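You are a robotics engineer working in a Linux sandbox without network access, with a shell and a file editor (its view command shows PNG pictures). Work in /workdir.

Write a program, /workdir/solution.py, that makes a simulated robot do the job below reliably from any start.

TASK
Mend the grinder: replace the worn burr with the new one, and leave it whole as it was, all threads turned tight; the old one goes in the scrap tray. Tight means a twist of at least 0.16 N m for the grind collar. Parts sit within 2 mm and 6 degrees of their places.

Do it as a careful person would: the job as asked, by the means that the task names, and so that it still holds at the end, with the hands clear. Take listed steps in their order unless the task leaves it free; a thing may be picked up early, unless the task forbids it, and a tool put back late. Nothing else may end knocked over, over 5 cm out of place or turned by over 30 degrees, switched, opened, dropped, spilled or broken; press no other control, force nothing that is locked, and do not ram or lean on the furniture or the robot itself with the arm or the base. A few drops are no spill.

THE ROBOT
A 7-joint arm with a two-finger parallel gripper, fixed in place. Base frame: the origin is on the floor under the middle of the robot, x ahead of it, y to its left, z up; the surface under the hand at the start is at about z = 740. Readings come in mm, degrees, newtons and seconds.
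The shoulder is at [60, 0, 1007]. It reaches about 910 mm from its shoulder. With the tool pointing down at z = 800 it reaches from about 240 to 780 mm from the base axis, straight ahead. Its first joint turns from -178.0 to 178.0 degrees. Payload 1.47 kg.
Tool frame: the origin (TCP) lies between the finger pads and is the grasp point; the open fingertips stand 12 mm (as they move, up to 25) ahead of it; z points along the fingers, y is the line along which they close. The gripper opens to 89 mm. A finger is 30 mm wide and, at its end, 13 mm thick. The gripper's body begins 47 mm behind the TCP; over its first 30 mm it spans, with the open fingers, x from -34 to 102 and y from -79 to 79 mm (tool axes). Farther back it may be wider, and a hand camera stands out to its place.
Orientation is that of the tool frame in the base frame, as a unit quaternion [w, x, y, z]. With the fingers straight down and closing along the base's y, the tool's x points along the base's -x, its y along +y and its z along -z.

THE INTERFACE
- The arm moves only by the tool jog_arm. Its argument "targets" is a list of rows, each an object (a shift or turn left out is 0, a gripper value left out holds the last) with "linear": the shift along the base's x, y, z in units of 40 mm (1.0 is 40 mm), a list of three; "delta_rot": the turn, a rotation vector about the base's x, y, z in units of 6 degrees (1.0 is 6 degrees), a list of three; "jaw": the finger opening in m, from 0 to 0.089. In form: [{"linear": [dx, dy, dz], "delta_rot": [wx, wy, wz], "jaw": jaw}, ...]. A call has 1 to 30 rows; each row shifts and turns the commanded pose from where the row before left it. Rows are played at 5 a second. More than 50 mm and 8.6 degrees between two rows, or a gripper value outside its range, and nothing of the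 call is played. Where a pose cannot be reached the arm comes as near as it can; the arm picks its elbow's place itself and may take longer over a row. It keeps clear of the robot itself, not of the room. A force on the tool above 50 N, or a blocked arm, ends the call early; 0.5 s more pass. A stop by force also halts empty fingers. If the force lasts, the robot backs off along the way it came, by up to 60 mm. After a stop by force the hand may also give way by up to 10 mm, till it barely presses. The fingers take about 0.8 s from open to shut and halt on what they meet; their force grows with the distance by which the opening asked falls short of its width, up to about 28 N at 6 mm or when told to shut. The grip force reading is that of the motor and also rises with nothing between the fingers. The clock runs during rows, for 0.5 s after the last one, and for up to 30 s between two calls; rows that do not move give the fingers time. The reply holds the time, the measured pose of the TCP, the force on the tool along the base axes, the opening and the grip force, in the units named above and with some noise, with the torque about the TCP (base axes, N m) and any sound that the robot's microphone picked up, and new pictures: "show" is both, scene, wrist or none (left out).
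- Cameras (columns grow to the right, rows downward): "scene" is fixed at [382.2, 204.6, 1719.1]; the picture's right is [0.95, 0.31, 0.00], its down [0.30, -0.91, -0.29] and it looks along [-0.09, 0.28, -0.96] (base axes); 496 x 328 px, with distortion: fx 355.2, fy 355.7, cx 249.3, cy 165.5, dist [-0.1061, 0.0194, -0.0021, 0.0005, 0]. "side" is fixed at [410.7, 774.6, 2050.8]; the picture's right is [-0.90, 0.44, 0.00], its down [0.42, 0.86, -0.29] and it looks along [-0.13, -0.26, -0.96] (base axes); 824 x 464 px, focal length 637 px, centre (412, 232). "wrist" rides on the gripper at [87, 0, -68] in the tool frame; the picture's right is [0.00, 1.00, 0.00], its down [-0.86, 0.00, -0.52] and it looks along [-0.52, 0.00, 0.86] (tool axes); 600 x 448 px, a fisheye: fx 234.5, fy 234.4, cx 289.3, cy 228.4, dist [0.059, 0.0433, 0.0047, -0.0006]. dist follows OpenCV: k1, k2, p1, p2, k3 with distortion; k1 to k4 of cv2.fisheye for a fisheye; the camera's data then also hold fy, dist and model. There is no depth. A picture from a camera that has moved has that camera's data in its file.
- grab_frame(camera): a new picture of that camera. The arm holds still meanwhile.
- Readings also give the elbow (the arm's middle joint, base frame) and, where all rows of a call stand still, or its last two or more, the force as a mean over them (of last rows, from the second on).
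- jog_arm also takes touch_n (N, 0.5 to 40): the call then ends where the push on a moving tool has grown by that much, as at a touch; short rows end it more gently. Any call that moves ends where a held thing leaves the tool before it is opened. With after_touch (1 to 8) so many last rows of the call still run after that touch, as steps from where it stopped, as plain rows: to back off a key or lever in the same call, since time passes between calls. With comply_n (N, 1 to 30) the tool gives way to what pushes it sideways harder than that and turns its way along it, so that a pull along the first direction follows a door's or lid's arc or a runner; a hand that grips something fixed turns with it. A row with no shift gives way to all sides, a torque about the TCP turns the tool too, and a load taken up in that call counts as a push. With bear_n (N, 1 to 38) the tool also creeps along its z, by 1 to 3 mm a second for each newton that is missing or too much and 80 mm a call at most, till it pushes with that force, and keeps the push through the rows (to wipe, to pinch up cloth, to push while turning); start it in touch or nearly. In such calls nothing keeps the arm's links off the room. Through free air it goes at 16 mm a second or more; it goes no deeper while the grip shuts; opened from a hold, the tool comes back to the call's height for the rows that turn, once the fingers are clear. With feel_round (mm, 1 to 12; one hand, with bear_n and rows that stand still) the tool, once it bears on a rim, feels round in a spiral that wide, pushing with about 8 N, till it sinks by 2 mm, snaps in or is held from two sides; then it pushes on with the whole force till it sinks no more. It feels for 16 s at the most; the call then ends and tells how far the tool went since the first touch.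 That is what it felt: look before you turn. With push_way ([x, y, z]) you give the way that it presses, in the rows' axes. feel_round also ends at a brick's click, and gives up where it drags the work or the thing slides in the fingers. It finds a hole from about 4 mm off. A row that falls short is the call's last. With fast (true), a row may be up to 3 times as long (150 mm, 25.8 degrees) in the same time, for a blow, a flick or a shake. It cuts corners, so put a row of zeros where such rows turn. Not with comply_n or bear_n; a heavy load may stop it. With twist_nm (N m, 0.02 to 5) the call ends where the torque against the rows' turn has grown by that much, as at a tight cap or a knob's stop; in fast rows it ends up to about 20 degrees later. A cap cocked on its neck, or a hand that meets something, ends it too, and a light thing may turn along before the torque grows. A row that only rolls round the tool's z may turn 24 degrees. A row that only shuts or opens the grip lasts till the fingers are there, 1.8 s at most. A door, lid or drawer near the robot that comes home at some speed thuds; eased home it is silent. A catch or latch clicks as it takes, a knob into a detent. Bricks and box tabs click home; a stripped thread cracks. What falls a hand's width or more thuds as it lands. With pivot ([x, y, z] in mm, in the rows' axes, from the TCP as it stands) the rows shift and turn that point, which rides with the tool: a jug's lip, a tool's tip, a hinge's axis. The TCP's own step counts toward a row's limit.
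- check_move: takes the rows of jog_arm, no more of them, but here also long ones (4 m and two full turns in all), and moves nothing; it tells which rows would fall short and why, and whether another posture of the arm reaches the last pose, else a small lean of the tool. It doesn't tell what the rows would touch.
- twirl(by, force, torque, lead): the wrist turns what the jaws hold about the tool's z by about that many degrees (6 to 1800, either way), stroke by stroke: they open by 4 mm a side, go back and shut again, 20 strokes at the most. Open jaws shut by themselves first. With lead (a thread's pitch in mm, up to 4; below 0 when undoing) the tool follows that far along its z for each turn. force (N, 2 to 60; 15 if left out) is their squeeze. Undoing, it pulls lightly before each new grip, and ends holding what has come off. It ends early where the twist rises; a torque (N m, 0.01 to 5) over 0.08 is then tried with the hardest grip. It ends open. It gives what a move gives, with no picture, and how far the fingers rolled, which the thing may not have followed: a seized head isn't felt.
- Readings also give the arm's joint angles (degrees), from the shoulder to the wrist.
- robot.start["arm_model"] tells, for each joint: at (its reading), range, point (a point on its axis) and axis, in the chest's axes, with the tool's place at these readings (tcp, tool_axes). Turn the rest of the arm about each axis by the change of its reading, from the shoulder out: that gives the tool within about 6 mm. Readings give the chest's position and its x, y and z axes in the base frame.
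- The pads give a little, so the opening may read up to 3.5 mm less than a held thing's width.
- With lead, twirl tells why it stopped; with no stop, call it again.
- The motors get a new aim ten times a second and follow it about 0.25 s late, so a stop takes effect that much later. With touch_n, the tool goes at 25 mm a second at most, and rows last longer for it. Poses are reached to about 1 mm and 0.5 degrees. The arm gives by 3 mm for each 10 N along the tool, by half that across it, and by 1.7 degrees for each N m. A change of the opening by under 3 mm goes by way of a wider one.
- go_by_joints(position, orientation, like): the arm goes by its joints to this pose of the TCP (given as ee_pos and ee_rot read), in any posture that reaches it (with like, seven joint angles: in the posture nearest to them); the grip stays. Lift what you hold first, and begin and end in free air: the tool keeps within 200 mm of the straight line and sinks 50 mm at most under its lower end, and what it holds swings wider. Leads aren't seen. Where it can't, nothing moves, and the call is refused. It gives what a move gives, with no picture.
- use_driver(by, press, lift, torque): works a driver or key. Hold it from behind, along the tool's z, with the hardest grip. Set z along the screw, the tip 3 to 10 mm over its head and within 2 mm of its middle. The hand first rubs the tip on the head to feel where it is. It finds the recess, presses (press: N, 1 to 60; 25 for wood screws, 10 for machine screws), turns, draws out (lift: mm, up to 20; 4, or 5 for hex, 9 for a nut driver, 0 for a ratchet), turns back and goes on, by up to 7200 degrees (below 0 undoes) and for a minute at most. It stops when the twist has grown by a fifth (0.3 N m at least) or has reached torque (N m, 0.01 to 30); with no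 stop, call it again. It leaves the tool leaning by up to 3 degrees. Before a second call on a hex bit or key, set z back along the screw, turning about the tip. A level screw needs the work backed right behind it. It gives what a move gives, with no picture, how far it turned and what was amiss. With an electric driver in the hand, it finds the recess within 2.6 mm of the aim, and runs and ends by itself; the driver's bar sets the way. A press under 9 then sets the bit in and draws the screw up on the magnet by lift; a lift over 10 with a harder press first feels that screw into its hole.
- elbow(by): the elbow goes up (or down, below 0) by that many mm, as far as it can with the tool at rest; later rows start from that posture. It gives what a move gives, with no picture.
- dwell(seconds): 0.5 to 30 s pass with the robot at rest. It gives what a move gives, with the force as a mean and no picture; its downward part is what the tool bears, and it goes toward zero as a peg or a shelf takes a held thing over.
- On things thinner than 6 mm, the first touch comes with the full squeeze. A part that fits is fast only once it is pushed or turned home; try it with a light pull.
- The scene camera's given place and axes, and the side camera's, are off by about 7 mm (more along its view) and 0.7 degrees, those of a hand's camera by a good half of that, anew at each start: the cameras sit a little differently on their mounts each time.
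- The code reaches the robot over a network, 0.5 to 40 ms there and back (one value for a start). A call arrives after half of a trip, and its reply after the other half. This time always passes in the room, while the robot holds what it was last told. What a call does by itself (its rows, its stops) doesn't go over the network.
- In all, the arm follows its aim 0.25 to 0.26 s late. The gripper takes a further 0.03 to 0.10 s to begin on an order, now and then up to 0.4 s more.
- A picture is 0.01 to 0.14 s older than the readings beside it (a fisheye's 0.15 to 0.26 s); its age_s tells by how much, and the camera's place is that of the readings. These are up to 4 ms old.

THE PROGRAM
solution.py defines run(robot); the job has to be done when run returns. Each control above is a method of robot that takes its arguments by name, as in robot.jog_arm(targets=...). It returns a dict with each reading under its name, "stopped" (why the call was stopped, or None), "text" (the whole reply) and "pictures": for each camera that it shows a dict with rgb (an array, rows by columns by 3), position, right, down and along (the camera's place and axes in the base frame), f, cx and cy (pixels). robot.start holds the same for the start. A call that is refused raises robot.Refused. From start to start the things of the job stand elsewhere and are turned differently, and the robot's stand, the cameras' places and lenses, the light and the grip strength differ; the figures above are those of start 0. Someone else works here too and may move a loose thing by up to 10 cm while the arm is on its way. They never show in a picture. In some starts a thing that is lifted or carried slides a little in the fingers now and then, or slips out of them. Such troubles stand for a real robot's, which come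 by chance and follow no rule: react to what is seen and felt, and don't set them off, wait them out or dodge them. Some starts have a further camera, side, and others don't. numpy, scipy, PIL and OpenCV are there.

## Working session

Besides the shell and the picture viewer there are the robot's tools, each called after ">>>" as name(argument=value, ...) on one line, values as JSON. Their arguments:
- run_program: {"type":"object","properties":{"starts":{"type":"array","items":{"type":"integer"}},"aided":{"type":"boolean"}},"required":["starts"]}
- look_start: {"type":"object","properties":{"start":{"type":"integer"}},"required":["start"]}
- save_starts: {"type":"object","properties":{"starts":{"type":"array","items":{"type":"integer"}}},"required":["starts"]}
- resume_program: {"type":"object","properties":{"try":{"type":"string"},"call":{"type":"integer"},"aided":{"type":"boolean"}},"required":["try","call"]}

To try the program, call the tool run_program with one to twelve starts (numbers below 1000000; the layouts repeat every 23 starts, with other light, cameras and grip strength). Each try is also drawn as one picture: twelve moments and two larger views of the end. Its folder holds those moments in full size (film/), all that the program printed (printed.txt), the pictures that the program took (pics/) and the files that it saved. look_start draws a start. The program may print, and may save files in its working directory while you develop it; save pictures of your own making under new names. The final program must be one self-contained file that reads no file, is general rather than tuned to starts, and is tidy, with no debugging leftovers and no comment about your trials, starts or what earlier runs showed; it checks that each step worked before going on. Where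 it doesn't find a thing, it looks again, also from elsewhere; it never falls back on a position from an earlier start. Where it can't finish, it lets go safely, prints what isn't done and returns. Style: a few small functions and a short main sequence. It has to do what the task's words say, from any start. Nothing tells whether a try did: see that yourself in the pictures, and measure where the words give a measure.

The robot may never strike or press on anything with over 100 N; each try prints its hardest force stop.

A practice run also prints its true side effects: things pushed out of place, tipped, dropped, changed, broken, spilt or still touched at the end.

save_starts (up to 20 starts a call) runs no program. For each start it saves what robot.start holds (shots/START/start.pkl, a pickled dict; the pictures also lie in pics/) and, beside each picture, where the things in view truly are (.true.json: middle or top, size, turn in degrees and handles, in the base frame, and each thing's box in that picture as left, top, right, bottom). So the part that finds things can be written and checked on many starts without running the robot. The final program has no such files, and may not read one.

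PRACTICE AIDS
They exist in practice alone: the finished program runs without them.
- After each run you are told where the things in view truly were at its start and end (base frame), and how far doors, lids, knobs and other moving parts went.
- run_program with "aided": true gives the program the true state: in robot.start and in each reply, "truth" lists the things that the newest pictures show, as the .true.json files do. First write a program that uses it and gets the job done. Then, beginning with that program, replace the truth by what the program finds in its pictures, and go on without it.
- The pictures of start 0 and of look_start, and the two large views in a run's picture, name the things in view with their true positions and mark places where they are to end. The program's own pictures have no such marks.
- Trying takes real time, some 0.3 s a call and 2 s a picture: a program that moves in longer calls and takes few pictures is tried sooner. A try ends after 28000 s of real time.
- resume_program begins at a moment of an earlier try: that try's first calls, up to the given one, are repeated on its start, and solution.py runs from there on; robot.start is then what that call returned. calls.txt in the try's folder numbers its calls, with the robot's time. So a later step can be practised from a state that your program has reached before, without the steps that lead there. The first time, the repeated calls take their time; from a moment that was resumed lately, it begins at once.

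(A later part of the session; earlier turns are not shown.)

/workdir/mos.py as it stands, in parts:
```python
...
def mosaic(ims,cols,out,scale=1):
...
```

View /workdir/v/wrist_a.png

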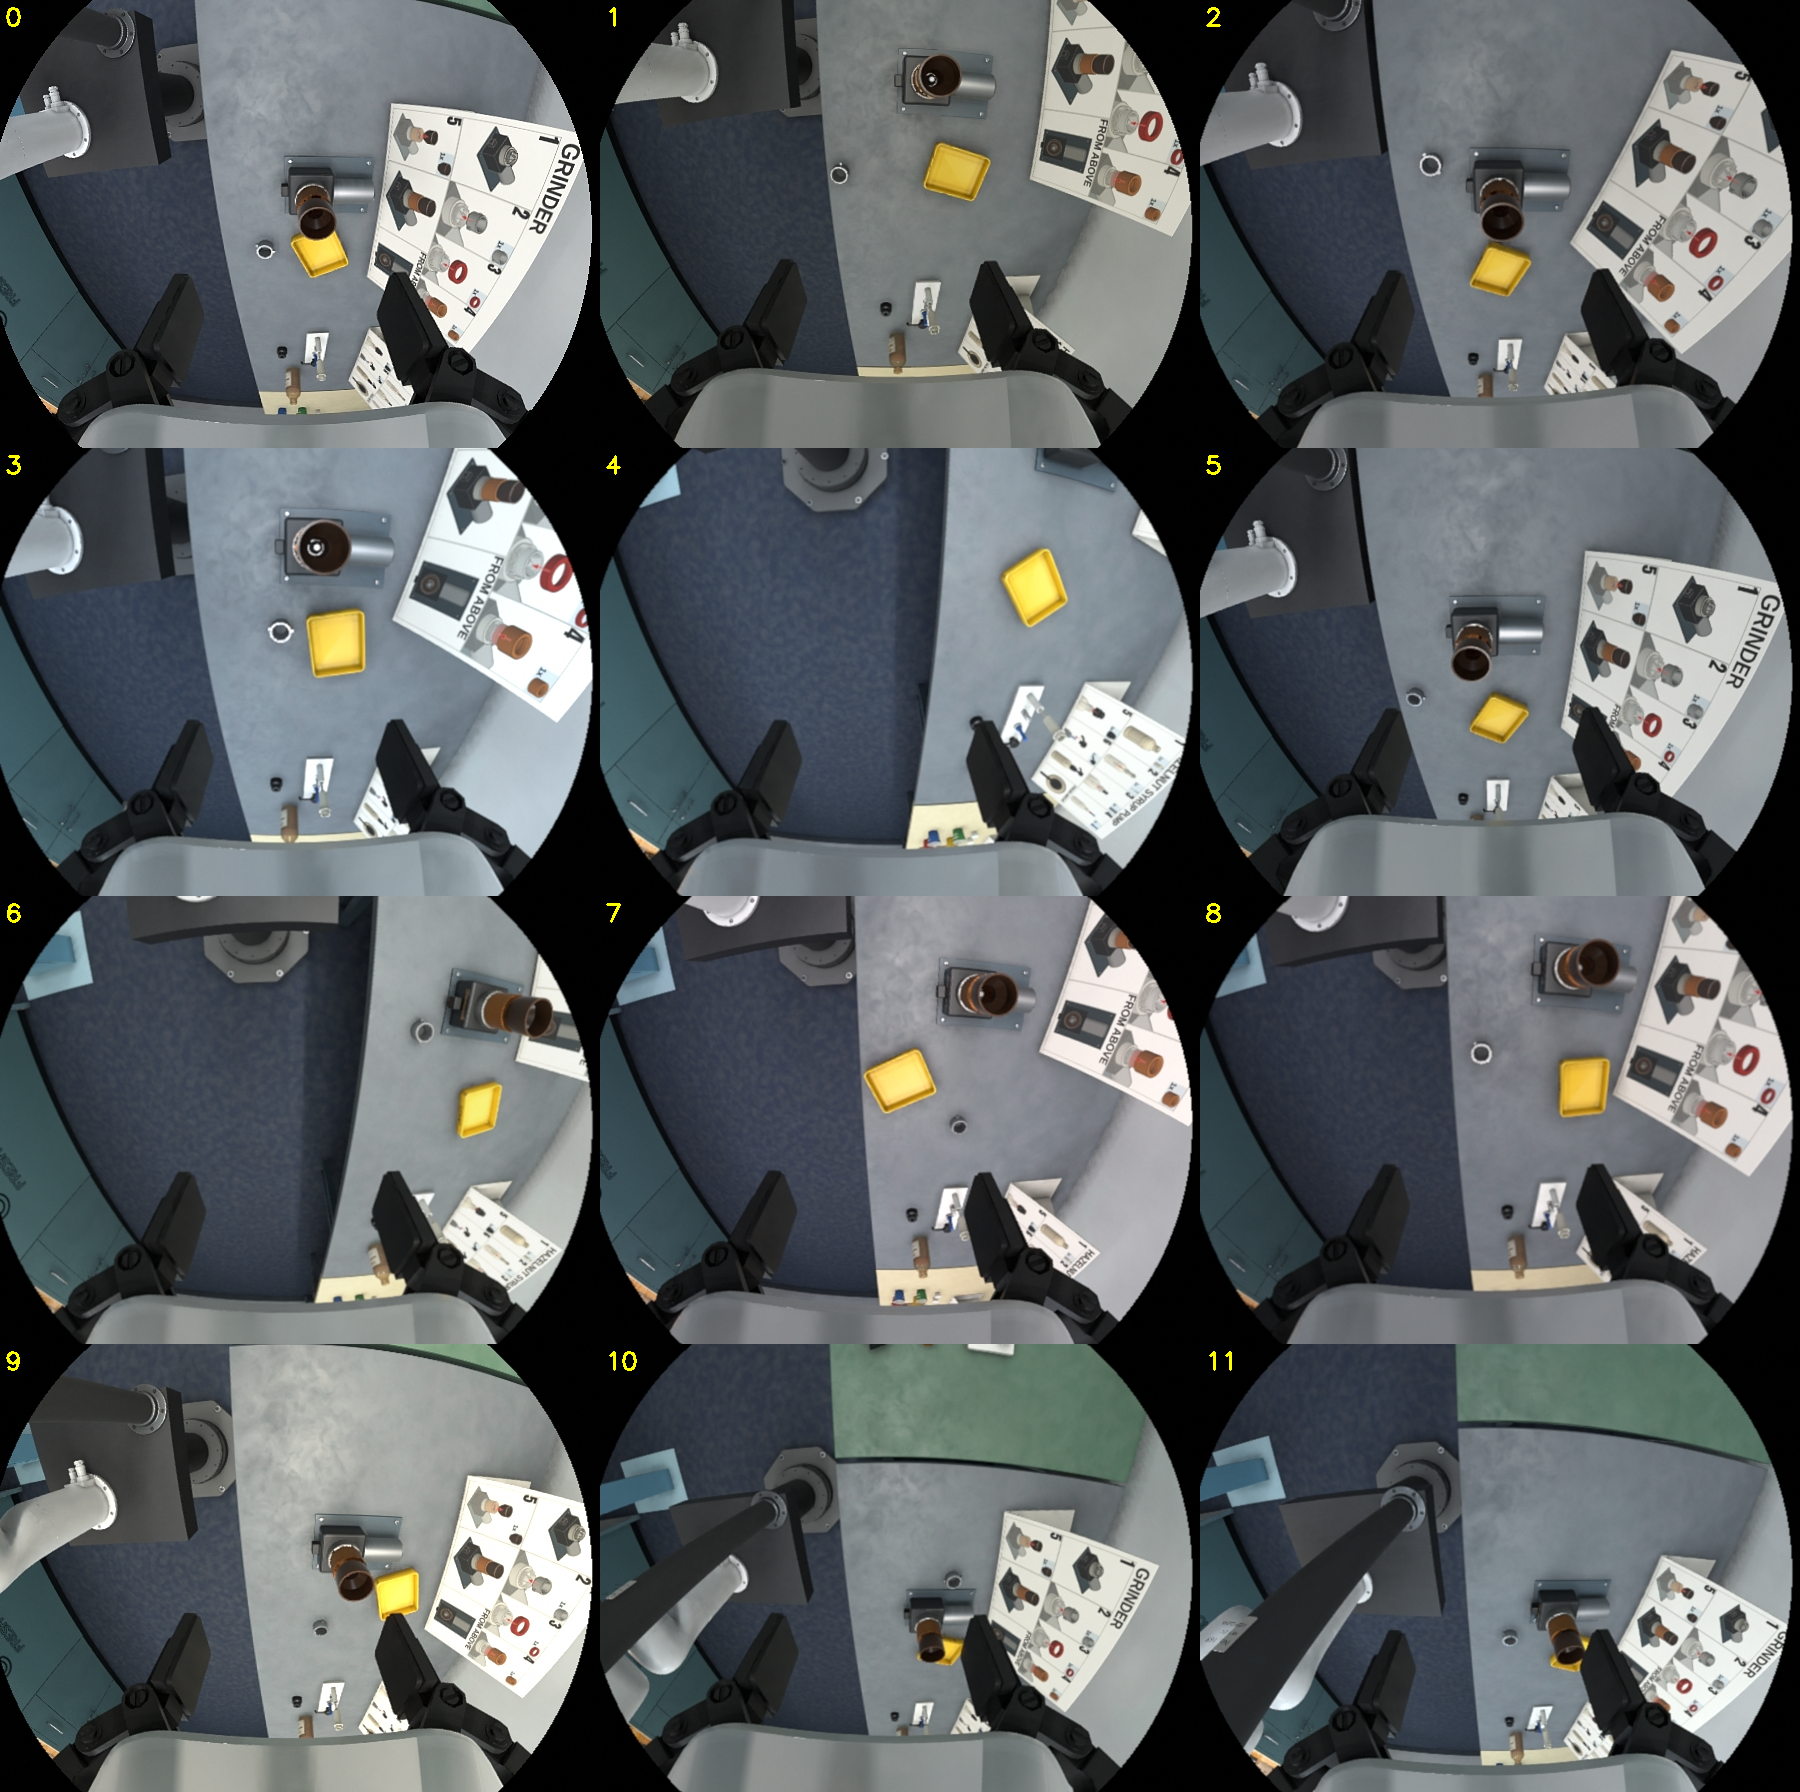

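View /workdir/v/scene_a.png

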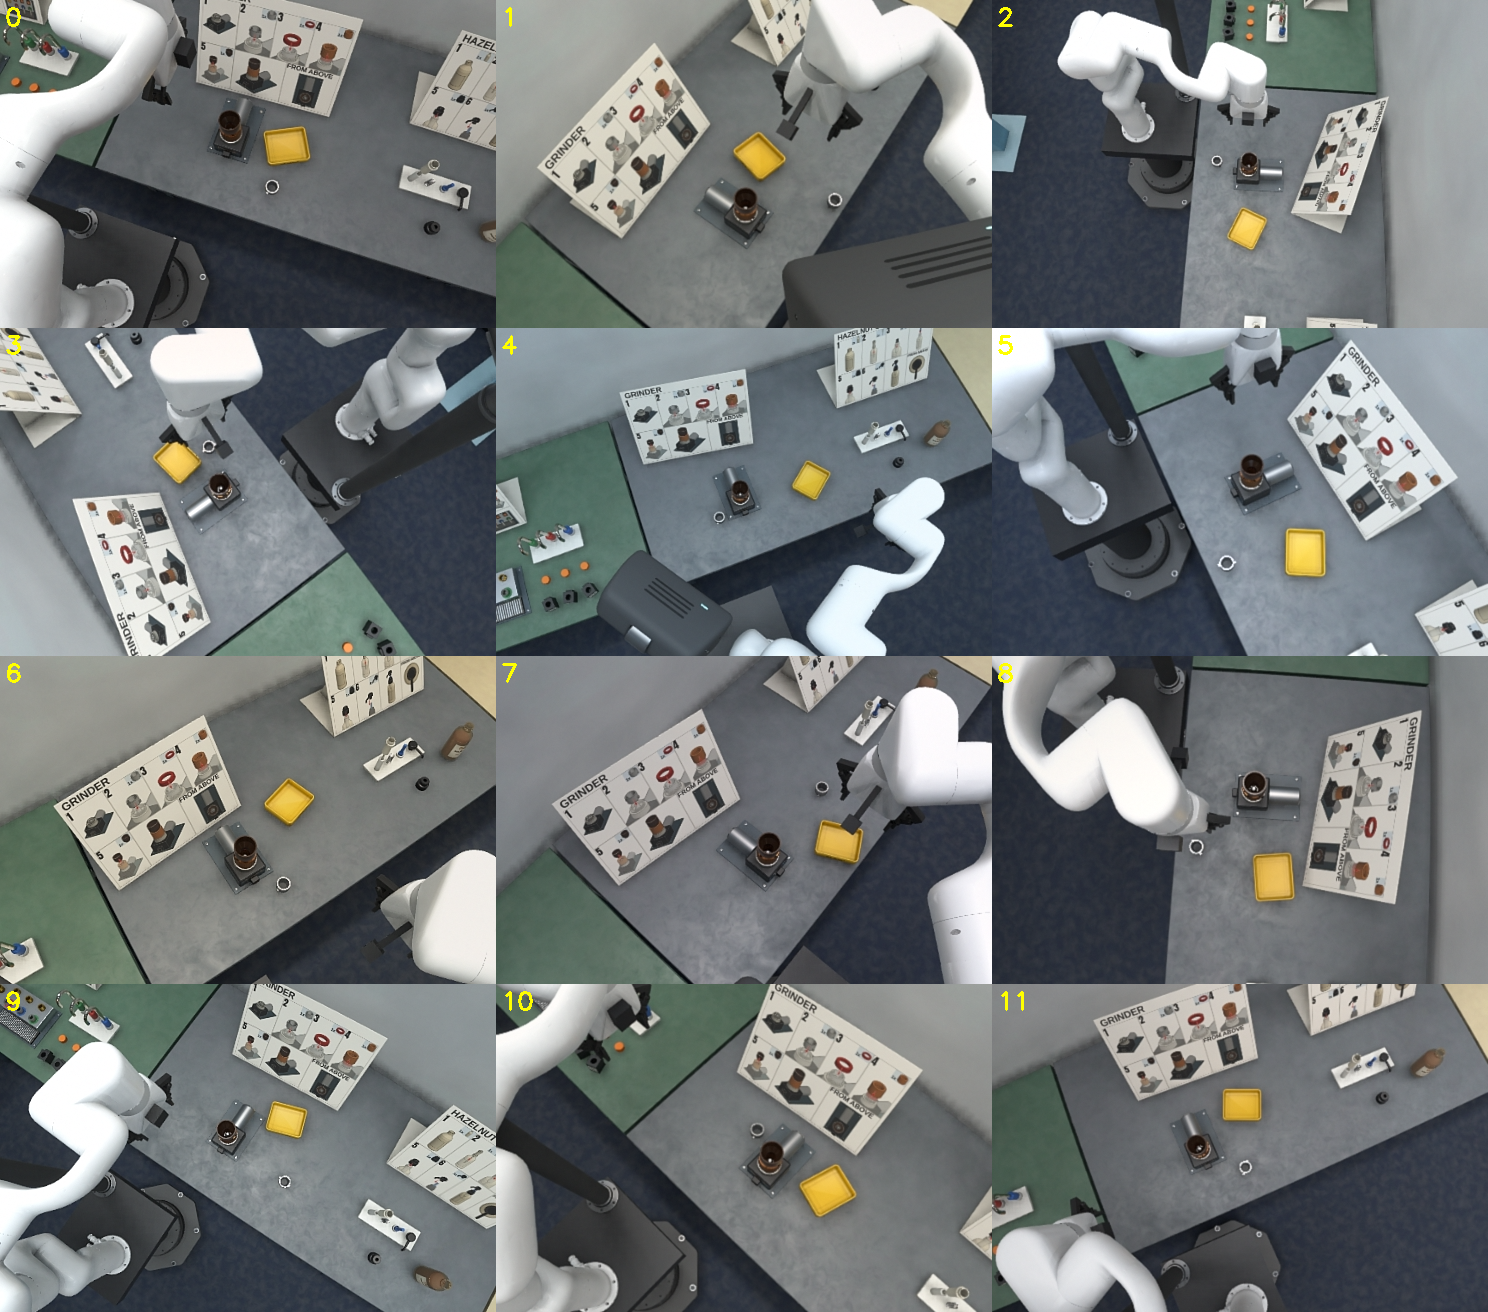

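```bash
cd /workdir; cat > lib.py <<'E'
import numpy as np, cv2
from scipy.spatial.transform import Rotation as Rot

def down(yaw):
    return Rot.from_euler('z', yaw, degrees=True) * Rot.from_quat([0, 1, 0, 0])

def rot_of(r):
    w, x, y, z = r['ee_rot']
    return Rot.from_quat([x, y, z, w])

class Arm:
    def __init__(s, robot):
        s.robot = robot
        s.r = robot.start
        s.sync()
    def sync(s):
        s.p = np.array(s.r['ee_pos'], float); s.R = rot_of(s.r)
    def log(s, tag):
        r = s.r
        e = (rot_of(r) * down(0).inv()).as_euler('ZYX', degrees=True)
        print(f"[{r['clock']:.1f}] {tag}: p={r['ee_pos']} ypr={np.round(e,1).tolist()} F={r['ft_force']} T={r['torque']} w={r['width']} g={r['grip_force']} j7={r['joint angles'][6]} stop={r['stopped']}")
        known = ('clock', 'ee_pos', 'ee_rot', 'ft_force', 'torque', 'width', 'grip_force', 'joint angles', 'elbow', 'chest')
        for l in r['text'].split('\n'):
            if not l.startswith(known): print('      |', l)
    def jog(s, rows, tag='jog', **kw):
        s.r = s.robot.jog_arm(targets=rows, **kw); s.log(tag); return s.r
    def move(s, p=None, R=None, jaw=None, step=40, astep=8, tag='move', hold=0, **kw):
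        s.sync()
        p = s.p if p is None else np.array(p, float)
        R = s.R if R is None else R
        d = p - s.p; w = (R * s.R.inv()).as_rotvec(degrees=True)
        n = int(max(1, np.ceil(np.linalg.norm(d) / step), np.ceil(np.linalg.norm(w) / astep)))
        row = dict(linear=(d / n / 40).tolist(), delta_rot=(w / n / 6).tolist())
        if jaw is not None: row['jaw'] = jaw / 1000
        rows = [row] * n + [dict(linear=[0, 0, 0])] * hold
        while rows:
            s.jog(rows[:30], tag, **kw); rows = rows[30:]
            if s.r['stopped']: break
        return s.r
    def grip(s, jaw, tag='grip'):
        return s.jog([dict(jaw=jaw / 1000)] + [dict(linear=[0, 0, 0])] * 2, tag)
    def look(s, cam='wrist'):
        r = s.robot.grab_frame(camera=cam)
        return r['pictures'][cam]

def cam_pose(cpos, target, yaw):
    """tool pose that puts the wrist camera at cpos looking at target"""
    R0 = down(yaw); a0 = R0.apply([-0.52, 0, 0.86]); a0 /= np.linalg.norm(a0)
    a = np.array(target, float) - cpos; a /= np.linalg.norm(a)
    ax = np.cross(a0, a); ang = np.arctan2(np.linalg.norm(ax), a0 @ a)
    R = Rot.from_rotvec(ax / np.linalg.norm(ax) * ang) * R0
    return np.array(cpos) - R.apply([87, 0, -68]), R
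E
cat > mk.sh <<'E'
#!/bin/bash
cat lib.py "$@" > solution.py
E
chmod +x mk.sh
cat > e1.py <<'E'

def run(robot):
    a = Arm(robot)
    print(robot.start['truth'])
    for cpos, tgt, yaw in [((150,620,1060),(170,780,900),45), ((300,620,1060),(340,780,900),45), ((150,620,1020),(170,740,820),45), ((300,620,1020),(340,740,820),45)]:
        p, R = cam_pose(np.array(cpos,float), tgt, yaw)
        print(p)
        a.move(p, R, hold=2); a.look()
    a.move((220,530,1050), down(0)); a.look()
    a.move((220+87,530,960), down(0),hold=2); a.look()
    a.move((220,530,940), down(0),hold=2); a.look()
    a.move((371,433,940), down(0),hold=2); a.look()
    a.move((371,433,800), down(0),hold=2); a.look()
    a.move((371+60,433,800), down(0),hold=2); a.look()
    a.move((371,433,800), down(-60),hold=2); a.look()
    a.move((371,433,960), down(-120),hold=2); a.look()
    a.move((220,530,960), down(-120),hold=2); a.look()
    a.move((220,530,960), down(-200),hold=2); a.look()
E
./mk.sh e1.py
```

```text
(no output)
```

>>> run_program(starts=[0], aided=true)

```text
start 0: the program ran to its end; ended at 27 s after 28 calls; force stops 0; side effects: none; picture: runs/003_start0/film.png
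truly, at the start (base frame, mm): new burr middle [371.0, 433.0, 752.0], turned -114.0 degrees; bean funnel middle [220.0, 530.0, 873.0], turned 0.0 degrees; grind collar middle [220.0, 530.0, 837.0], turned 0.0 degrees; worn burr middle [220.0, 530.0, 828.0], turned 0.0 degrees; scrap tray top [375.0, 561.0, 744.0], turned 26.0 degrees; grinder leaflet middle [257.0, 782.0, 873.0], turned 2.0 degrees
truly, at the end (base frame, mm): new burr middle [371.0, 433.0, 752.0], turned -114.0 degrees; burr retainer middle [220.0, 530.0, 838.0], turned 0.0 degrees; bean funnel middle [220.0, 530.0, 873.0], turned 0.0 degrees; grind collar middle [220.0, 530.0, 837.0], turned 0.0 degrees; worn burr middle [220.0, 530.0, 828.0], turned 0.0 degrees; scrap tray top [375.0, 561.0, 744.0], turned 26.0 degrees; scrap tray middle [375.0, 561.0, 754.0], turned 26.0 degrees; grinder leaflet middle [257.0, 782.0, 873.0], turned 2.0 degrees
s the arm can: row 1 (row 1: the arm is stretched; short by 20.0 mm and 1.0 degrees)
      | joints allow a turn about the tool's z of: [340.0, -20.0]
[8.6] move: p=[222.5, 528.9, 1050.8] ypr=[0.1, 0.0, 0.0] F=[-0.4, -0.1, 0.6] T=[0.01, 0.01, -0.01] w=88.8 g=0.0 j7=-106.1 stop=None
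      | joints allow a turn about the tool's z of: [290.0, -70.0]
[10.4] move: p=[306.2, 530.3, 960.3] ypr=[0.1, 0.1, -0.1] F=[0.2, 0.1, 0.3] T=[-0.01, 0.0, 0.03] w=88.8 g=0.3 j7=-113.8 stop=None
      | mean force: [-0.03, 0.02, -0.23]
      | joints allow a turn about the tool's z of: [320.0, -60.0]
[11.9] move: p=[219.0, 528.7, 940.1] ypr=[0.0, -0.1, -0.1] F=[-0.3, -0.5, -0.2] T=[0.01, 0.02, -0.04] w=88.8 g=0.0 j7=-105.4 stop=None
      | mean force: [-0.35, 0.41, -0.02]
      | joints allow a turn about the tool's z of: [290.0, -70.0]
[13.8] move: p=[372.2, 432.7, 941.4] ypr=[0.0, -0.1, -0.1] F=[-0.3, 0.0, 0.1] T=[-0.01, -0.02, 0.01] w=88.8 g=0.1 j7=-125.6 stop=None
      | mean force: [0.42, -0.27, 0.21]
      | joints allow a turn about the tool's z of: [310.0, -50.0]
[15.6] move: p=[371.5, 433.6, 798.2] ypr=[0.0, 0.0, 0.1] F=[0.2, 0.4, -0.5] T=[0.0, 0.0, -0.01] w=88.8 g=0.2 j7=-126.2 stop=None
      | mean force: [0.04, 0.0, -0.18]
      | joints allow a turn about the tool's z of: [340.0, -90.0]
[16.9] move: p=[429.5, 431.6, 801.4] ypr=[0.0, 0.0, 0.1] F=[-0.3, 1.0, 0.2] T=[0.01, -0.01, 0.02] w=88.8 g=0.1 j7=-131.2 stop=None
      | mean force: [0.32, 0.11, -0.04]
      | joints allow a turn about the tool's z of: [340.0, -80.0]
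[19.4] move: p=[371.9, 434.2, 799.9] ypr=[-60.1, 0.0, 0.0] F=[0.6, -0.3, 0.6] T=[-0.01, 0.02, -0.02] w=88.8 g=0.0 j7=-70.8 stop=None
      | mean force: [0.02, -0.07, -0.27]
      | joints allow a turn about the tool's z of: [280.0, -150.0]
[21.9] move: p=[370.3, 433.1, 960.8] ypr=[-119.9, 0.1, 0.2] F=[-0.4, -0.9, 0.4] T=[0.01, -0.01, -0.01] w=88.8 g=0.0 j7=-9.6 stop=None
      | mean force: [0.18, -0.48, 0.17]
      | joints allow a turn about the tool's z of: [190.0, -170.0]
[23.9] move: p=[220.1, 530.3, 959.7] ypr=[-120.2, 0.0, -0.5] F=[0.5, -0.8, -0.2] T=[0.01, 0.03, 0.0] w=88.8 g=0.1 j7=9.4 stop=None
      | mean force: [-0.34, 0.31, -0.42]
      | joints allow a turn about the tool's z of: [170.0, -190.0]
[26.8] move: p=[220.1, 531.1, 959.0] ypr=[160.2, -0.2, 0.2] F=[0.1, -0.2, -0.4] T=[0.04, -0.02, -0.01] w=88.8 g=0.0 j7=86.9 stop=None
      | mean force: [0.05, -0.06, 0.12]
      | joints allow a turn about the tool's z of: [90.0, -270.0]
```

```bash
cd /workdir/runs/003_start0; ls . pics; head -c 5000 printed.txt; cat calls.txt | head -20
```

```text
.:
calls.txt
film
film.png
pics
printed.txt
solution.py

pics:
000_scene.json
000_scene.png
000_side.json
000_side.png
000_wrist.json
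000_wrist.png
002_wrist.json
002_wrist.png
004_wrist.json
004_wrist.png
007_wrist.json
007_wrist.png
009_wrist.json
009_wrist.png
011_wrist.json
011_wrist.png
013_wrist.json
013_wrist.png
016_wrist.json
016_wrist.png
018_wrist.json
018_wrist.png
020_wrist.json
020_wrist.png
022_wrist.json
022_wrist.png
025_wrist.json
025_wrist.png
027_wrist.json
027_wrist.png
029_wrist.json
029_wrist.png
032_wrist.json
032_wrist.png
[{'name': 'new burr', 'centre': [371.0, 433.0, 752.0], 'size': [46.0, 37.0, 24.0], 'yaw': -114.0, 'tilt': 0, 'foot_top_z': [740.0, 764.0]}, {'name': 'bean funnel', 'centre': [220.0, 530.0, 873.0], 'size': [55.0, 55.0, 52.0], 'yaw': 0.0, 'tilt': 0, 'foot_top_z': [847.0, 899.0]}, {'name': 'grind collar', 'centre': [220.0, 530.0, 837.0], 'size': [57.0, 57.0, 39.0], 'yaw': 0.0, 'tilt': 0, 'foot_top_z': [818.0, 857.0]}, {'name': 'worn burr', 'centre': [220.0, 530.0, 828.0], 'size': [46.0, 37.0, 24.0], 'yaw': 0.0, 'tilt': 0, 'foot_top_z': [816.0, 840.0]}, {'name': 'scrap tray', 'top': [375.0, 561.0, 744.0], 'size': [114.0, 94.0], 'yaw': 26.0}, {'name': 'grinder leaflet', 'centre': [257.0, 782.0, 873.0], 'size': [420.0, 193.0, 265.0], 'yaw': 2.0, 'tilt': 0, 'foot_top_z': [740.0, 1005.0]}]
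[ 181.7620208   713.89828796 1011.34524121]
[2.8] move: p=[180.0, 714.7, 1013.1] ypr=[56.8, -9.0, 21.4] F=[-0.3, 1.0, 0.5] T=[0.01, -0.01, 0.0] w=88.8 g=0.0 j7=-164.4 stop=None
      | mean force: [-0.07, 0.38, -0.15]
      | joints allow a turn about the tool's z of: [350.0, -10.0]
[ 339.88158224  711.99657175 1013.74970071]
[4.0] move: p=[287.6, 711.4, 1012.0] ypr=[55.5, -10.9, 19.0] F=[0.2, -1.4, 0.5] T=[0.01, -0.04, -0.01] w=88.8 g=0.1 j7=-168.6 stop=None
      | out of reach, approached as far as the arm can: row 3 (row 3: the arm is stretched; short by 12.0 mm and 0.0 degrees)
      | joints allow a turn about the tool's z of: [350.0, -10.0]
[183.30462012 698.08145601 949.38067895]
[5.7] move: p=[185.4, 698.3, 949.6] ypr=[54.5, 3.5, 15.1] F=[-0.1, 0.1, 0.7] T=[-0.06, 0.02, 0.0] w=88.8 g=0.0 j7=-157.4 stop=None
      | mean force: [-0.15, 0.16, -0.07]
      | joints allow a turn about the tool's z of: [340.0, -20.0]
[341.50373095 696.58329971 952.13661869]
[6.4] move: p=[203.9, 697.2, 948.0] ypr=[54.2, 3.1, 14.9] F=[0.8, -0.3, -0.1] T=[0.02, 0.02, -0.02] w=88.8 g=0.0 j7=-157.9 stop=None
      | out of reach, approached as far as the arm can: row 1 (row 1: the arm is stretched; short by 20.0 mm and 1.0 degrees)
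      | joints allow a turn about the tool's z of: [340.0, -20.0]
[8.6] move: p=[222.5, 528.9, 1050.8] ypr=[0.1, 0.0, 0.0] F=[-0.4, -0.1, 0.6] T=[0.01, 0.01, -0.01] w=88.8 g=0.0 j7=-106.1 stop=None
      | joints allow a turn about the tool's z of: [290.0, -70.0]
[10.4] move: p=[306.2, 530.3, 960.3] ypr=[0.1, 0.1, -0.1] F=[0.2, 0.1, 0.3] T=[-0.01, 0.0, 0.03] w=88.8 g=0.3 j7=-113.8 stop=None
      | mean force: [-0.03, 0.02, -0.23]
      | joints allow a turn about the tool's z of: [320.0, -60.0]
[11.9] move: p=[219.0, 528.7, 940.1] ypr=[0.0, -0.1, -0.1] F=[-0.3, -0.5, -0.2] T=[0.01, 0.02, -0.04] w=88.8 g=0.0 j7=-105.4 stop=None
      | mean force: [-0.35, 0.41, -0.02]
      | joints allow a turn about the tool's z of: [290.0, -70.0]
[13.8] move: p=[372.2, 432.7, 941.4] ypr=[0.0, -0.1, -0.1] F=[-0.3, 0.0, 0.1] T=[-0.01, -0.02, 0.01] w=88.8 g=0.1 j7=-125.6 stop=None
      | mean force: [0.42, -0.27, 0.21]
      | joints allow a turn about the tool's z of: [310.0, -50.0]
[15.6] move: p=[371.5, 433.6, 798.2] ypr=[0.0, 0.0, 0.1] F=[0.2, 0.4, -0.5] T=[0.0, 0.0, -0.01] w=88.8 g=0.2 j7=-126.2 stop=None
      | mean force: [0.04, 0.0, -0.18]
      | joints allow a turn about the tool's z of: [340.0, -90.0]
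[16.9] move: p=[429.5, 431.6, 801.4] ypr=[0.0, 0.0, 0.1] F=[-0.3, 1.0, 0.2] T=[0.01, -0.01, 0.02] w=88.8 g=0.1 j7=-131.2 stop=None
      | mean force: [0.32, 0.11, -0.04]
      | joints allow a turn about the tool's z of: [340.0, -80.0]
[19.4] move: p=[371.9, 434.2, 799.9] ypr=[-60.1, 0.0, 0.0] F=[0.6, -0.3, 0.6] T=[-0.01, 0.02, -0.02] w=88.8 g=0.0 j7=-70.8 stop=None
      | mean force: [0.02, -0.07, -0.27]
      | joints allow a turn about the tool's z of: [280.0, -150.0]
[21.9] move: p=[370.3, 433.1, 960.8] ypr=[-119.9, 0.1, 0.2] F=[-0.4, -0.9, 0.4] T=[0.01, -0.01, -0.01] w=88.8 g=0.0 j7=-9.6 stop=None
      | mean force: [0.18, -0.48, 0.17]
      | joints allow a turn about the tool's z of: [190.0, -170.0]
[23.9] move: p=[220.1, 530.3, 959.7] ypr=[-120.2, 0.0, -0.5] F=[0.5, -0.8, -0.2] T=[0.01, 0.03, 0.0] w=88.8 g=0.1 j7=9.4 stop=None
      | mean force: [-0.34, 0.31, -0.42]
      | joints allow a turn about the tool's z of: [170.0, -190.0]
[26.8] move: p=[220.1, 531.1, 959.0] ypr=[160.2, -0.2, 0.2] F=[0.1, -0.2, -0.4] T=[0.04, -0.02, -0.01] w=88.8 g=0.0 j7=86.9 stop=None
      | mean force: [0.05, -0.06, 0.12]
      | joints allow a turn about the tool's z of: [90.0, -270.0]
1 2.8 s jog_arm
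2 2.8 s grab_frame
3 4.0 s jog_arm
4 4.0 s grab_frame
5 5.7 s jog_arm
6 5.7 s grab_frame
7 6.4 s jog_arm
8 6.5 s grab_frame
9 8.6 s jog_arm
10 8.7 s grab_frame
11 10.4 s jog_arm
12 10.4 s grab_frame
13 11.9 s jog_arm
14 11.9 s grab_frame
15 13.8 s jog_arm
16 13.8 s grab_frame
17 15.6 s jog_arm
18 15.6 s grab_frame
19 16.9 s jog_arm
20 16.9 s grab_frame
```

View /workdir/runs/003_start0/film.png

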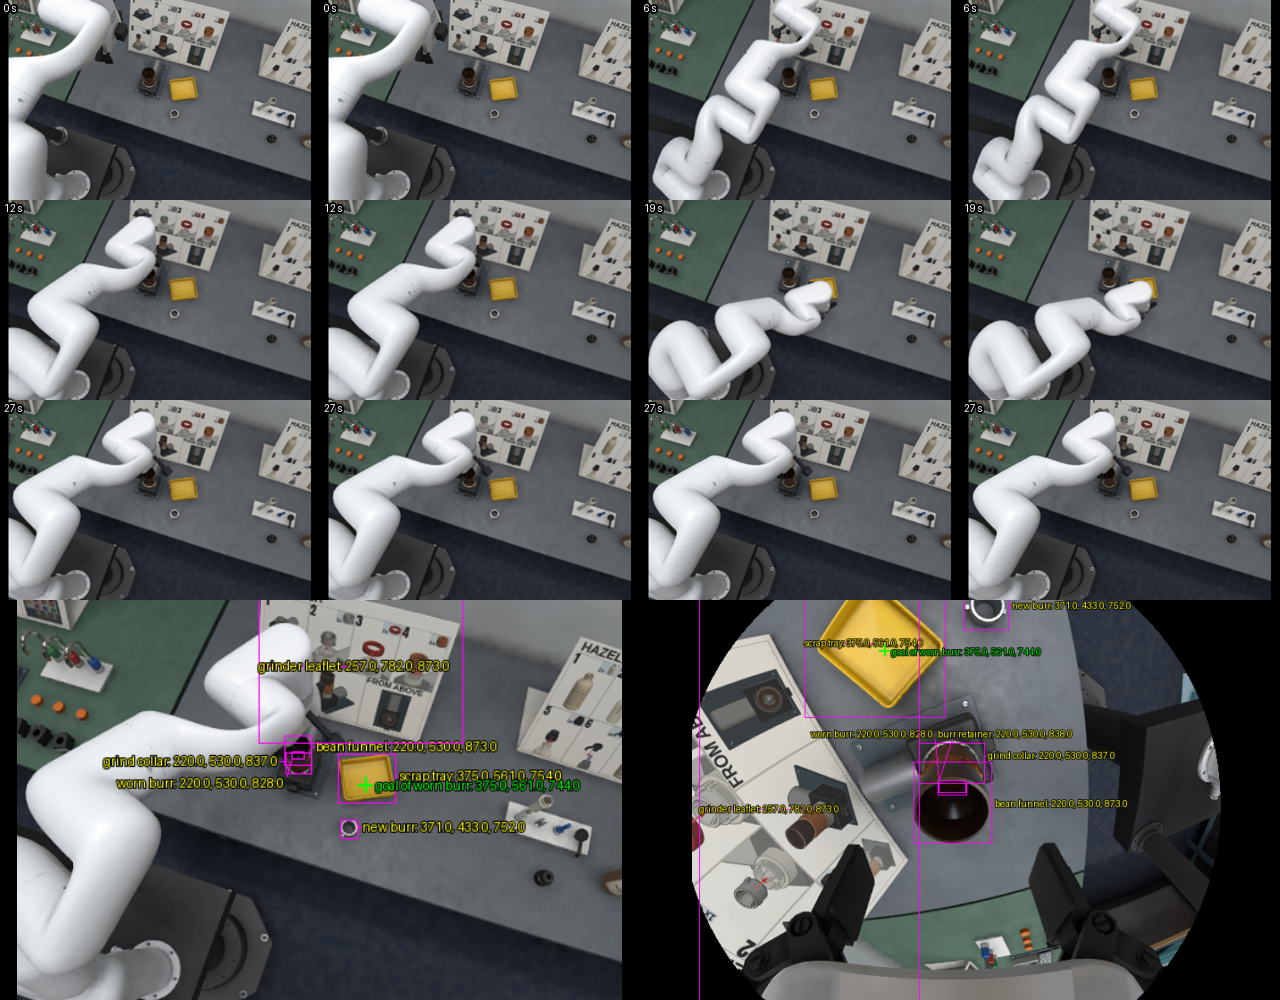

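```bash
cd /workdir; cat > camlib.py <<'E'
import numpy as np, cv2, json
def load(path):
    c=json.load(open(path.replace('.png','.json')))
    for k in ('position','right','down','along'): c[k]=np.array(c[k],float)
    c['rgb']=cv2.imread(path)[:,:,::-1].copy()
    return c
def project(c,P):
    P=np.asarray(P,float); d=P-c['position']
    x,y,z=d@c['right'],d@c['down'],d@c['along']
    k=list(c.get('dist',[0]*5)); fy=c.get('fy',c['f'])
    if c.get('model')=='fisheye':
        r=np.hypot(x,y)+1e-9; t=np.arctan2(r,z); t2=t*t
        s=t*(1+t2*(k[0]+t2*(k[1]+t2*(k[2]+t2*k[3]))))/r
        u,v=x*s,y*s
    else:
        x,y=x/z,y/z; r2=x*x+y*y; g=1+r2*(k[0]+r2*(k[1]+r2*k[4]))
        u=x*g+2*k[2]*x*y+k[3]*(r2+2*x*x); v=y*g+k[2]*(r2+2*y*y)+2*k[3]*x*y
    return np.stack([c['cx']+c['f']*u,c['cy']+fy*v],-1)
def sample(c,P,interp=cv2.INTER_CUBIC):
    uv=project(c,P).astype(np.float32)
    return cv2.remap(c['rgb'],uv[...,0],uv[...,1],interp)
def virt(c,target,half,n=600,up=(0,0,1)):
    """pinhole view from the camera towards target, +-half mm wide at it"""
    t=np.array(target,float); a=t-c['position']; a/=np.linalg.norm(a)
    r=np.cross(a,up); r/=np.linalg.norm(r); d=np.cross(a,r)
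    g=np.linspace(-half,half,n)
    return sample(c,t+g[None,:,None]*r+g[:,None,None]*d)[:,:,::-1].copy()
def ortho(c,centre,half,n=600):
    g=np.linspace(-half,half,n)
    return sample(c,np.array(centre,float)+g[None,:,None]*np.array([1,0,0])+g[:,None,None]*np.array([0,-1,0]))[:,:,::-1].copy()
E
python3 -c "
from camlib import *; from mos import *
R='runs/003_start0/pics/'
mosaic([cv2.imread(R+f'{n:03d}_wrist.png') for n in (2,4,7,9)],2,'v/a.png',1.6)
mosaic([cv2.imread(R+f'{n:03d}_wrist.png') for n in (11,13,16,18,20,22,25,27,29)],3,'v/b.png',1)
"
```

```text
(no output)
```

View /workdir/v/a.png

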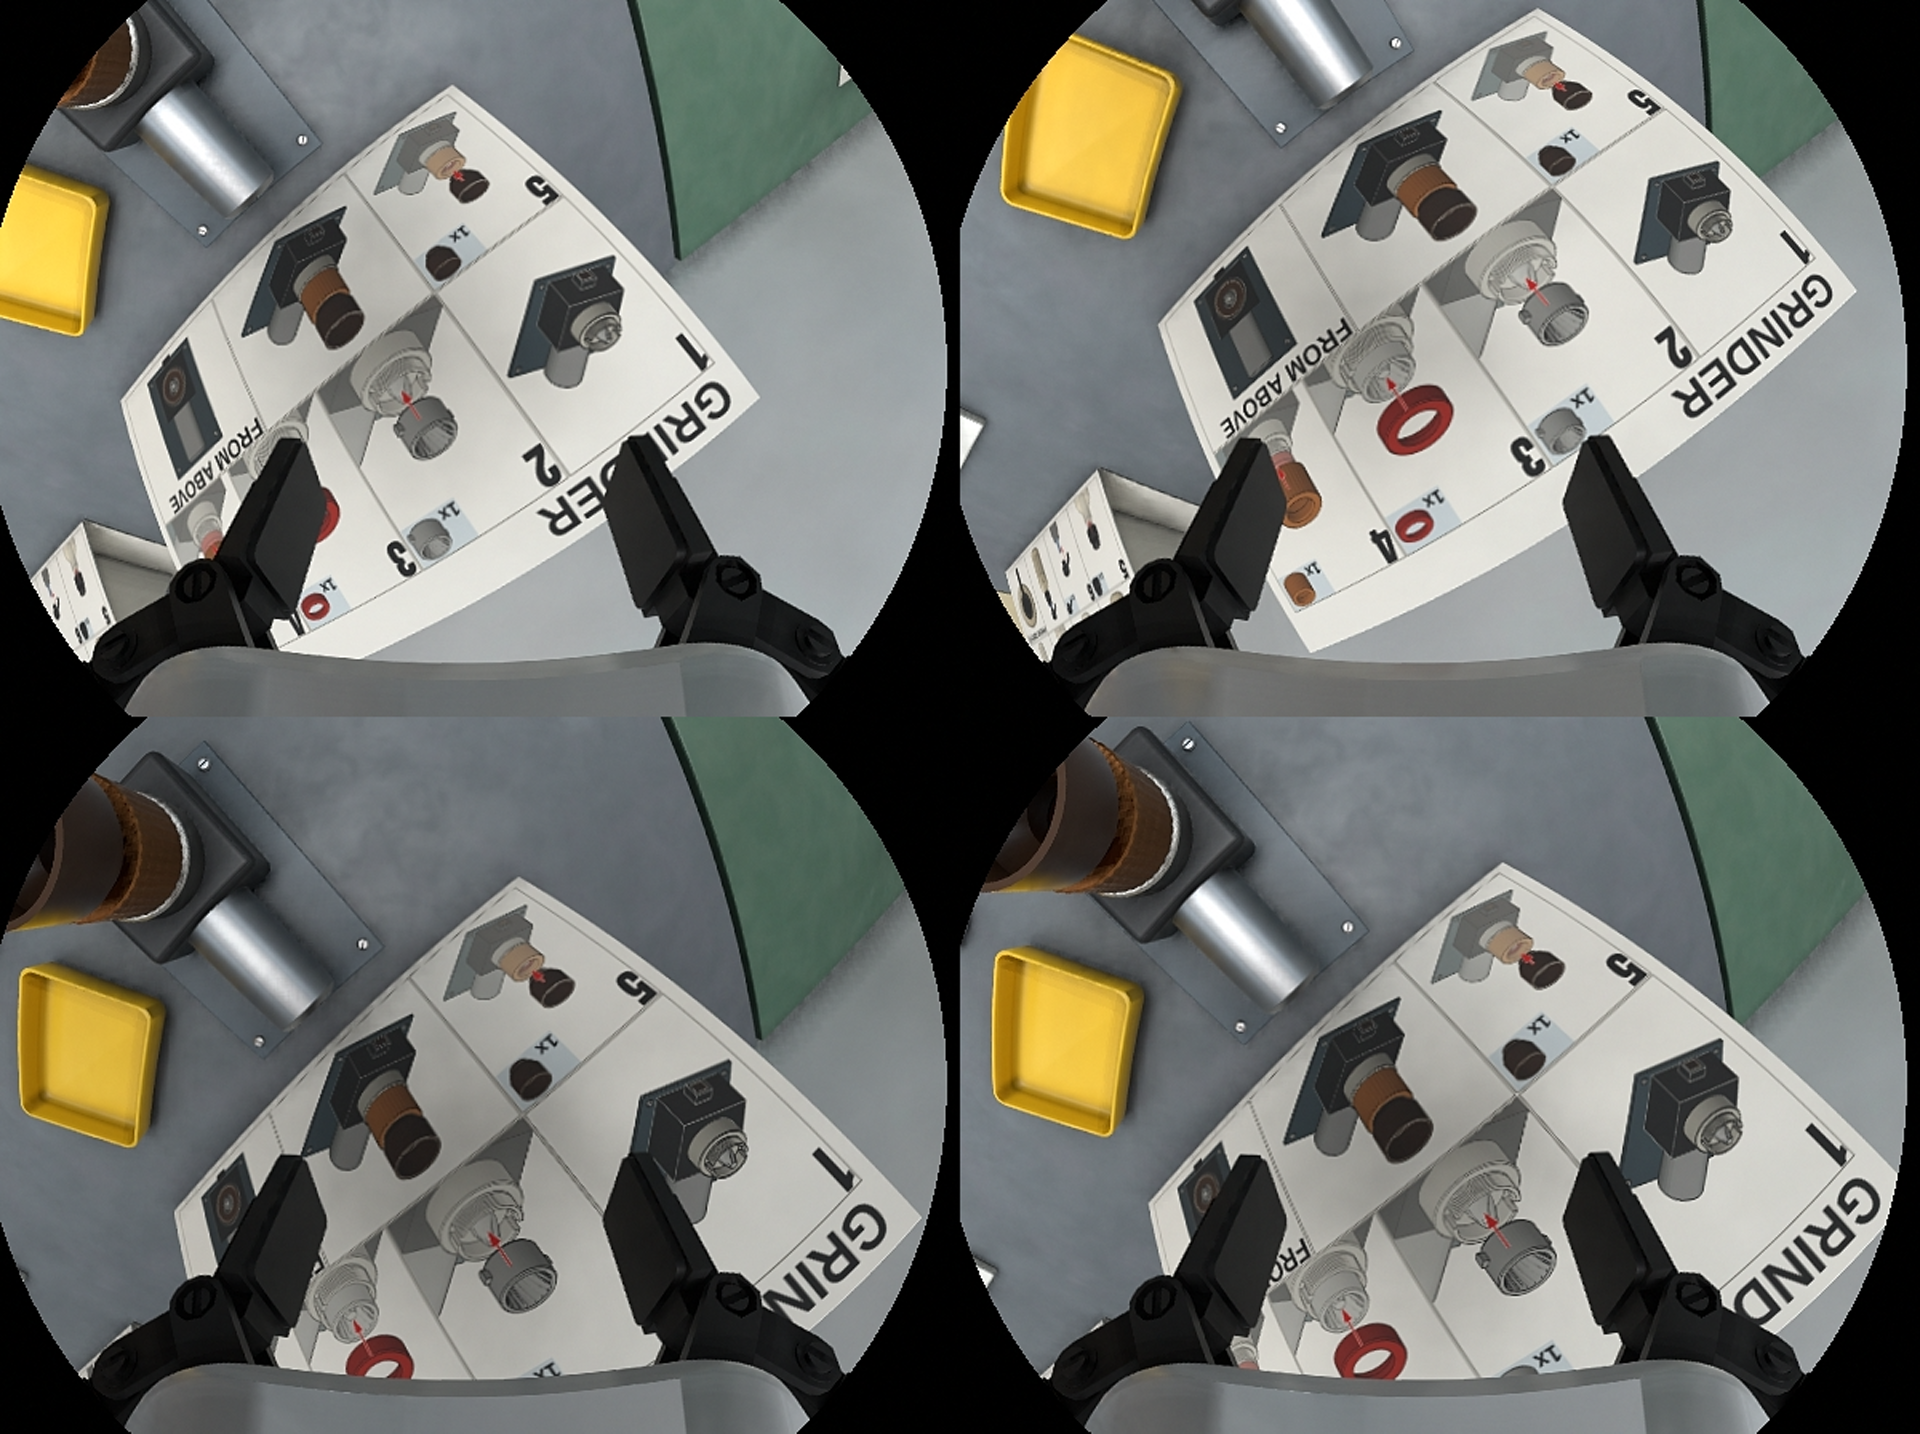

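View /workdir/v/b.png

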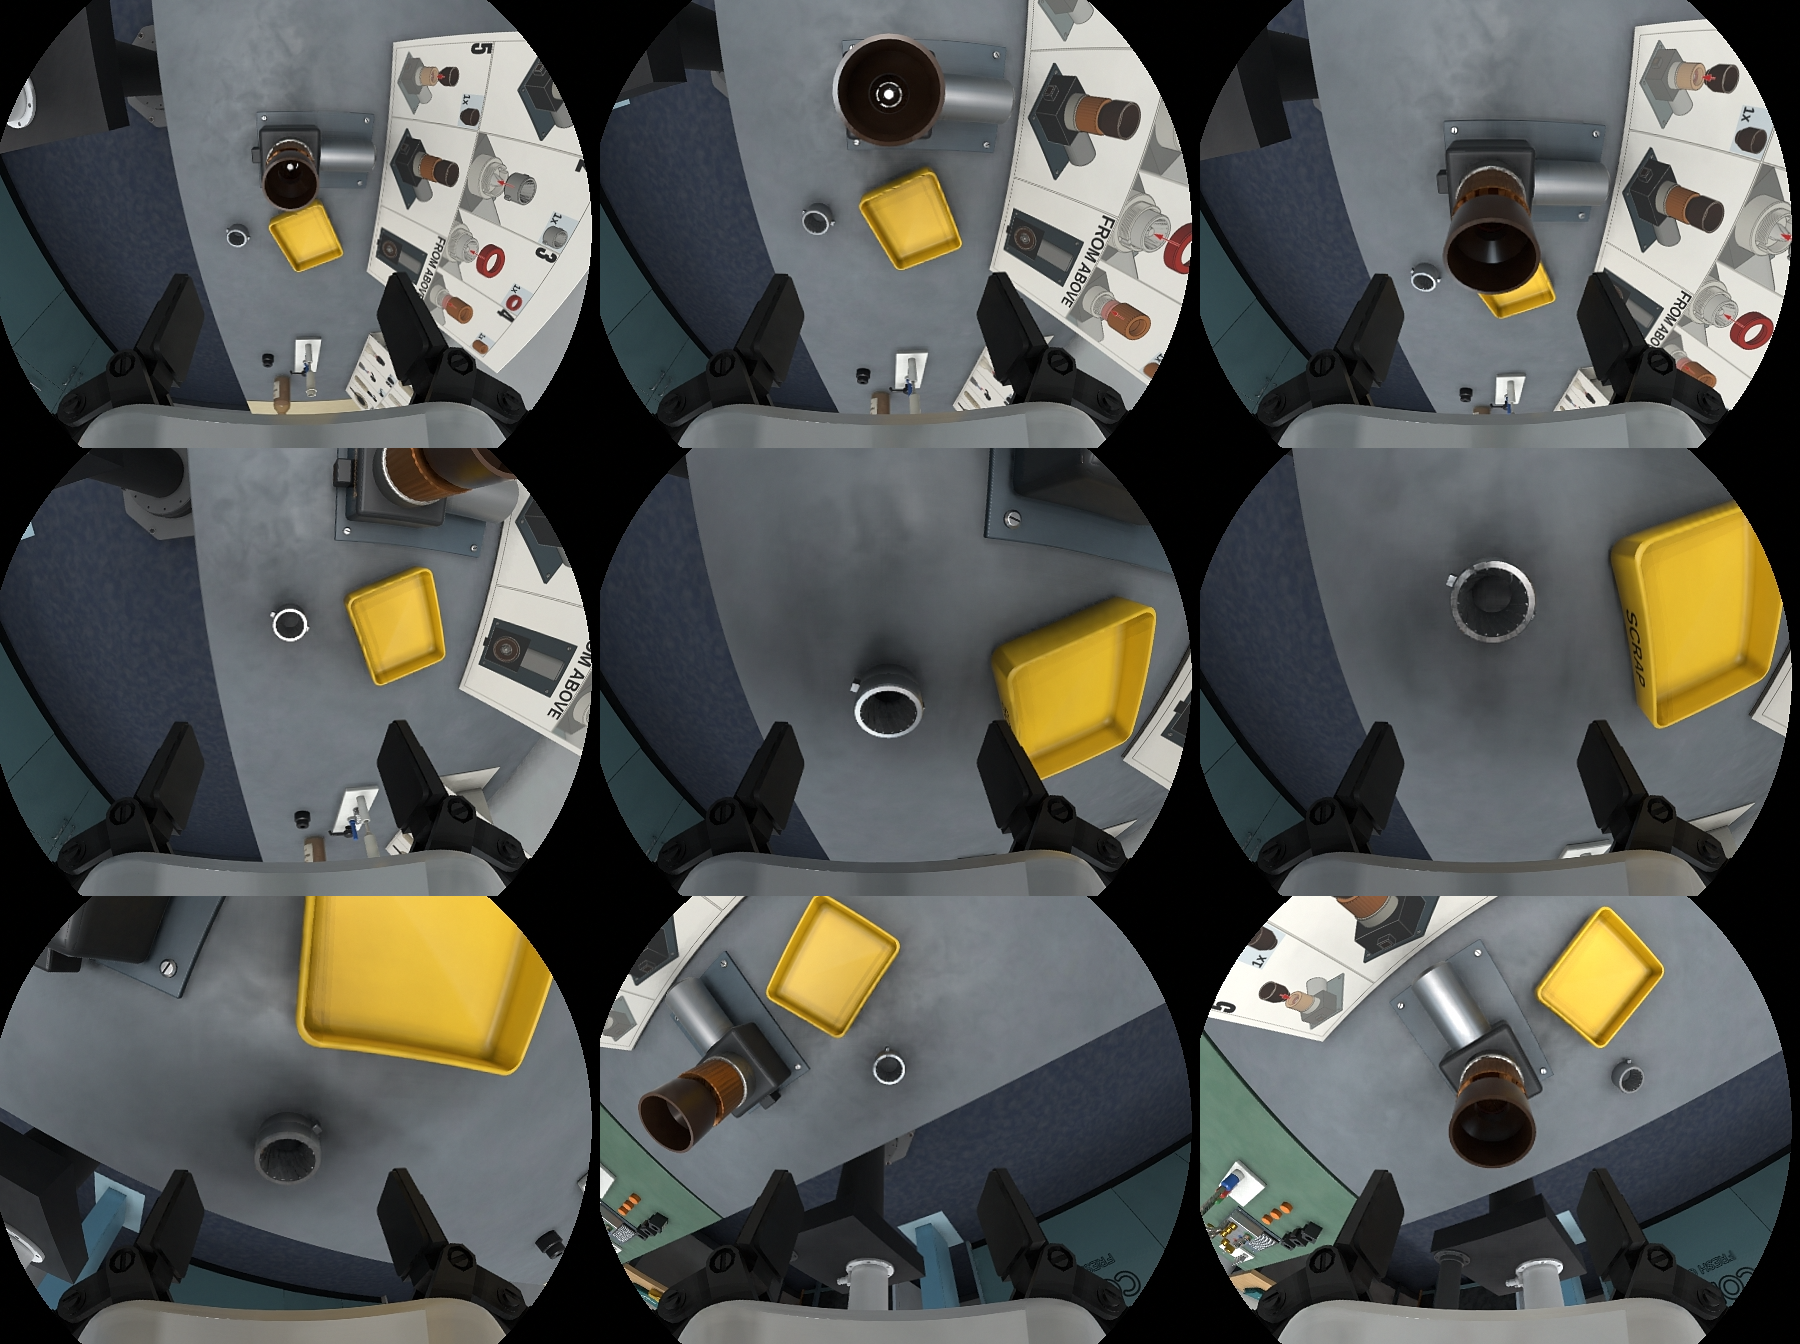

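```bash
cd /workdir; python3 -c "
from camlib import *; from mos import *
R='runs/003_start0/pics/'
def crop(n,x,y,h,rot=0,o=600):
    i=cv2.imread(R+f'{n:03d}_wrist.png')
    M=cv2.getRotationMatrix2D((x,y),rot,o/2/h); M[:,2]+=np.array([o/2-x,o/2-y])
    return cv2.warpAffine(i,M,(o,o),flags=cv2.INTER_LANCZOS4)
mosaic([crop(9,335,325,55,140),crop(4,277,245,50,140),crop(13,520,315,40,90),crop(7,330,150,40,120),crop(22,293,153,60),crop(20,289,250,55)],3,'v/a.png')
"
```

```text
(no output)
```

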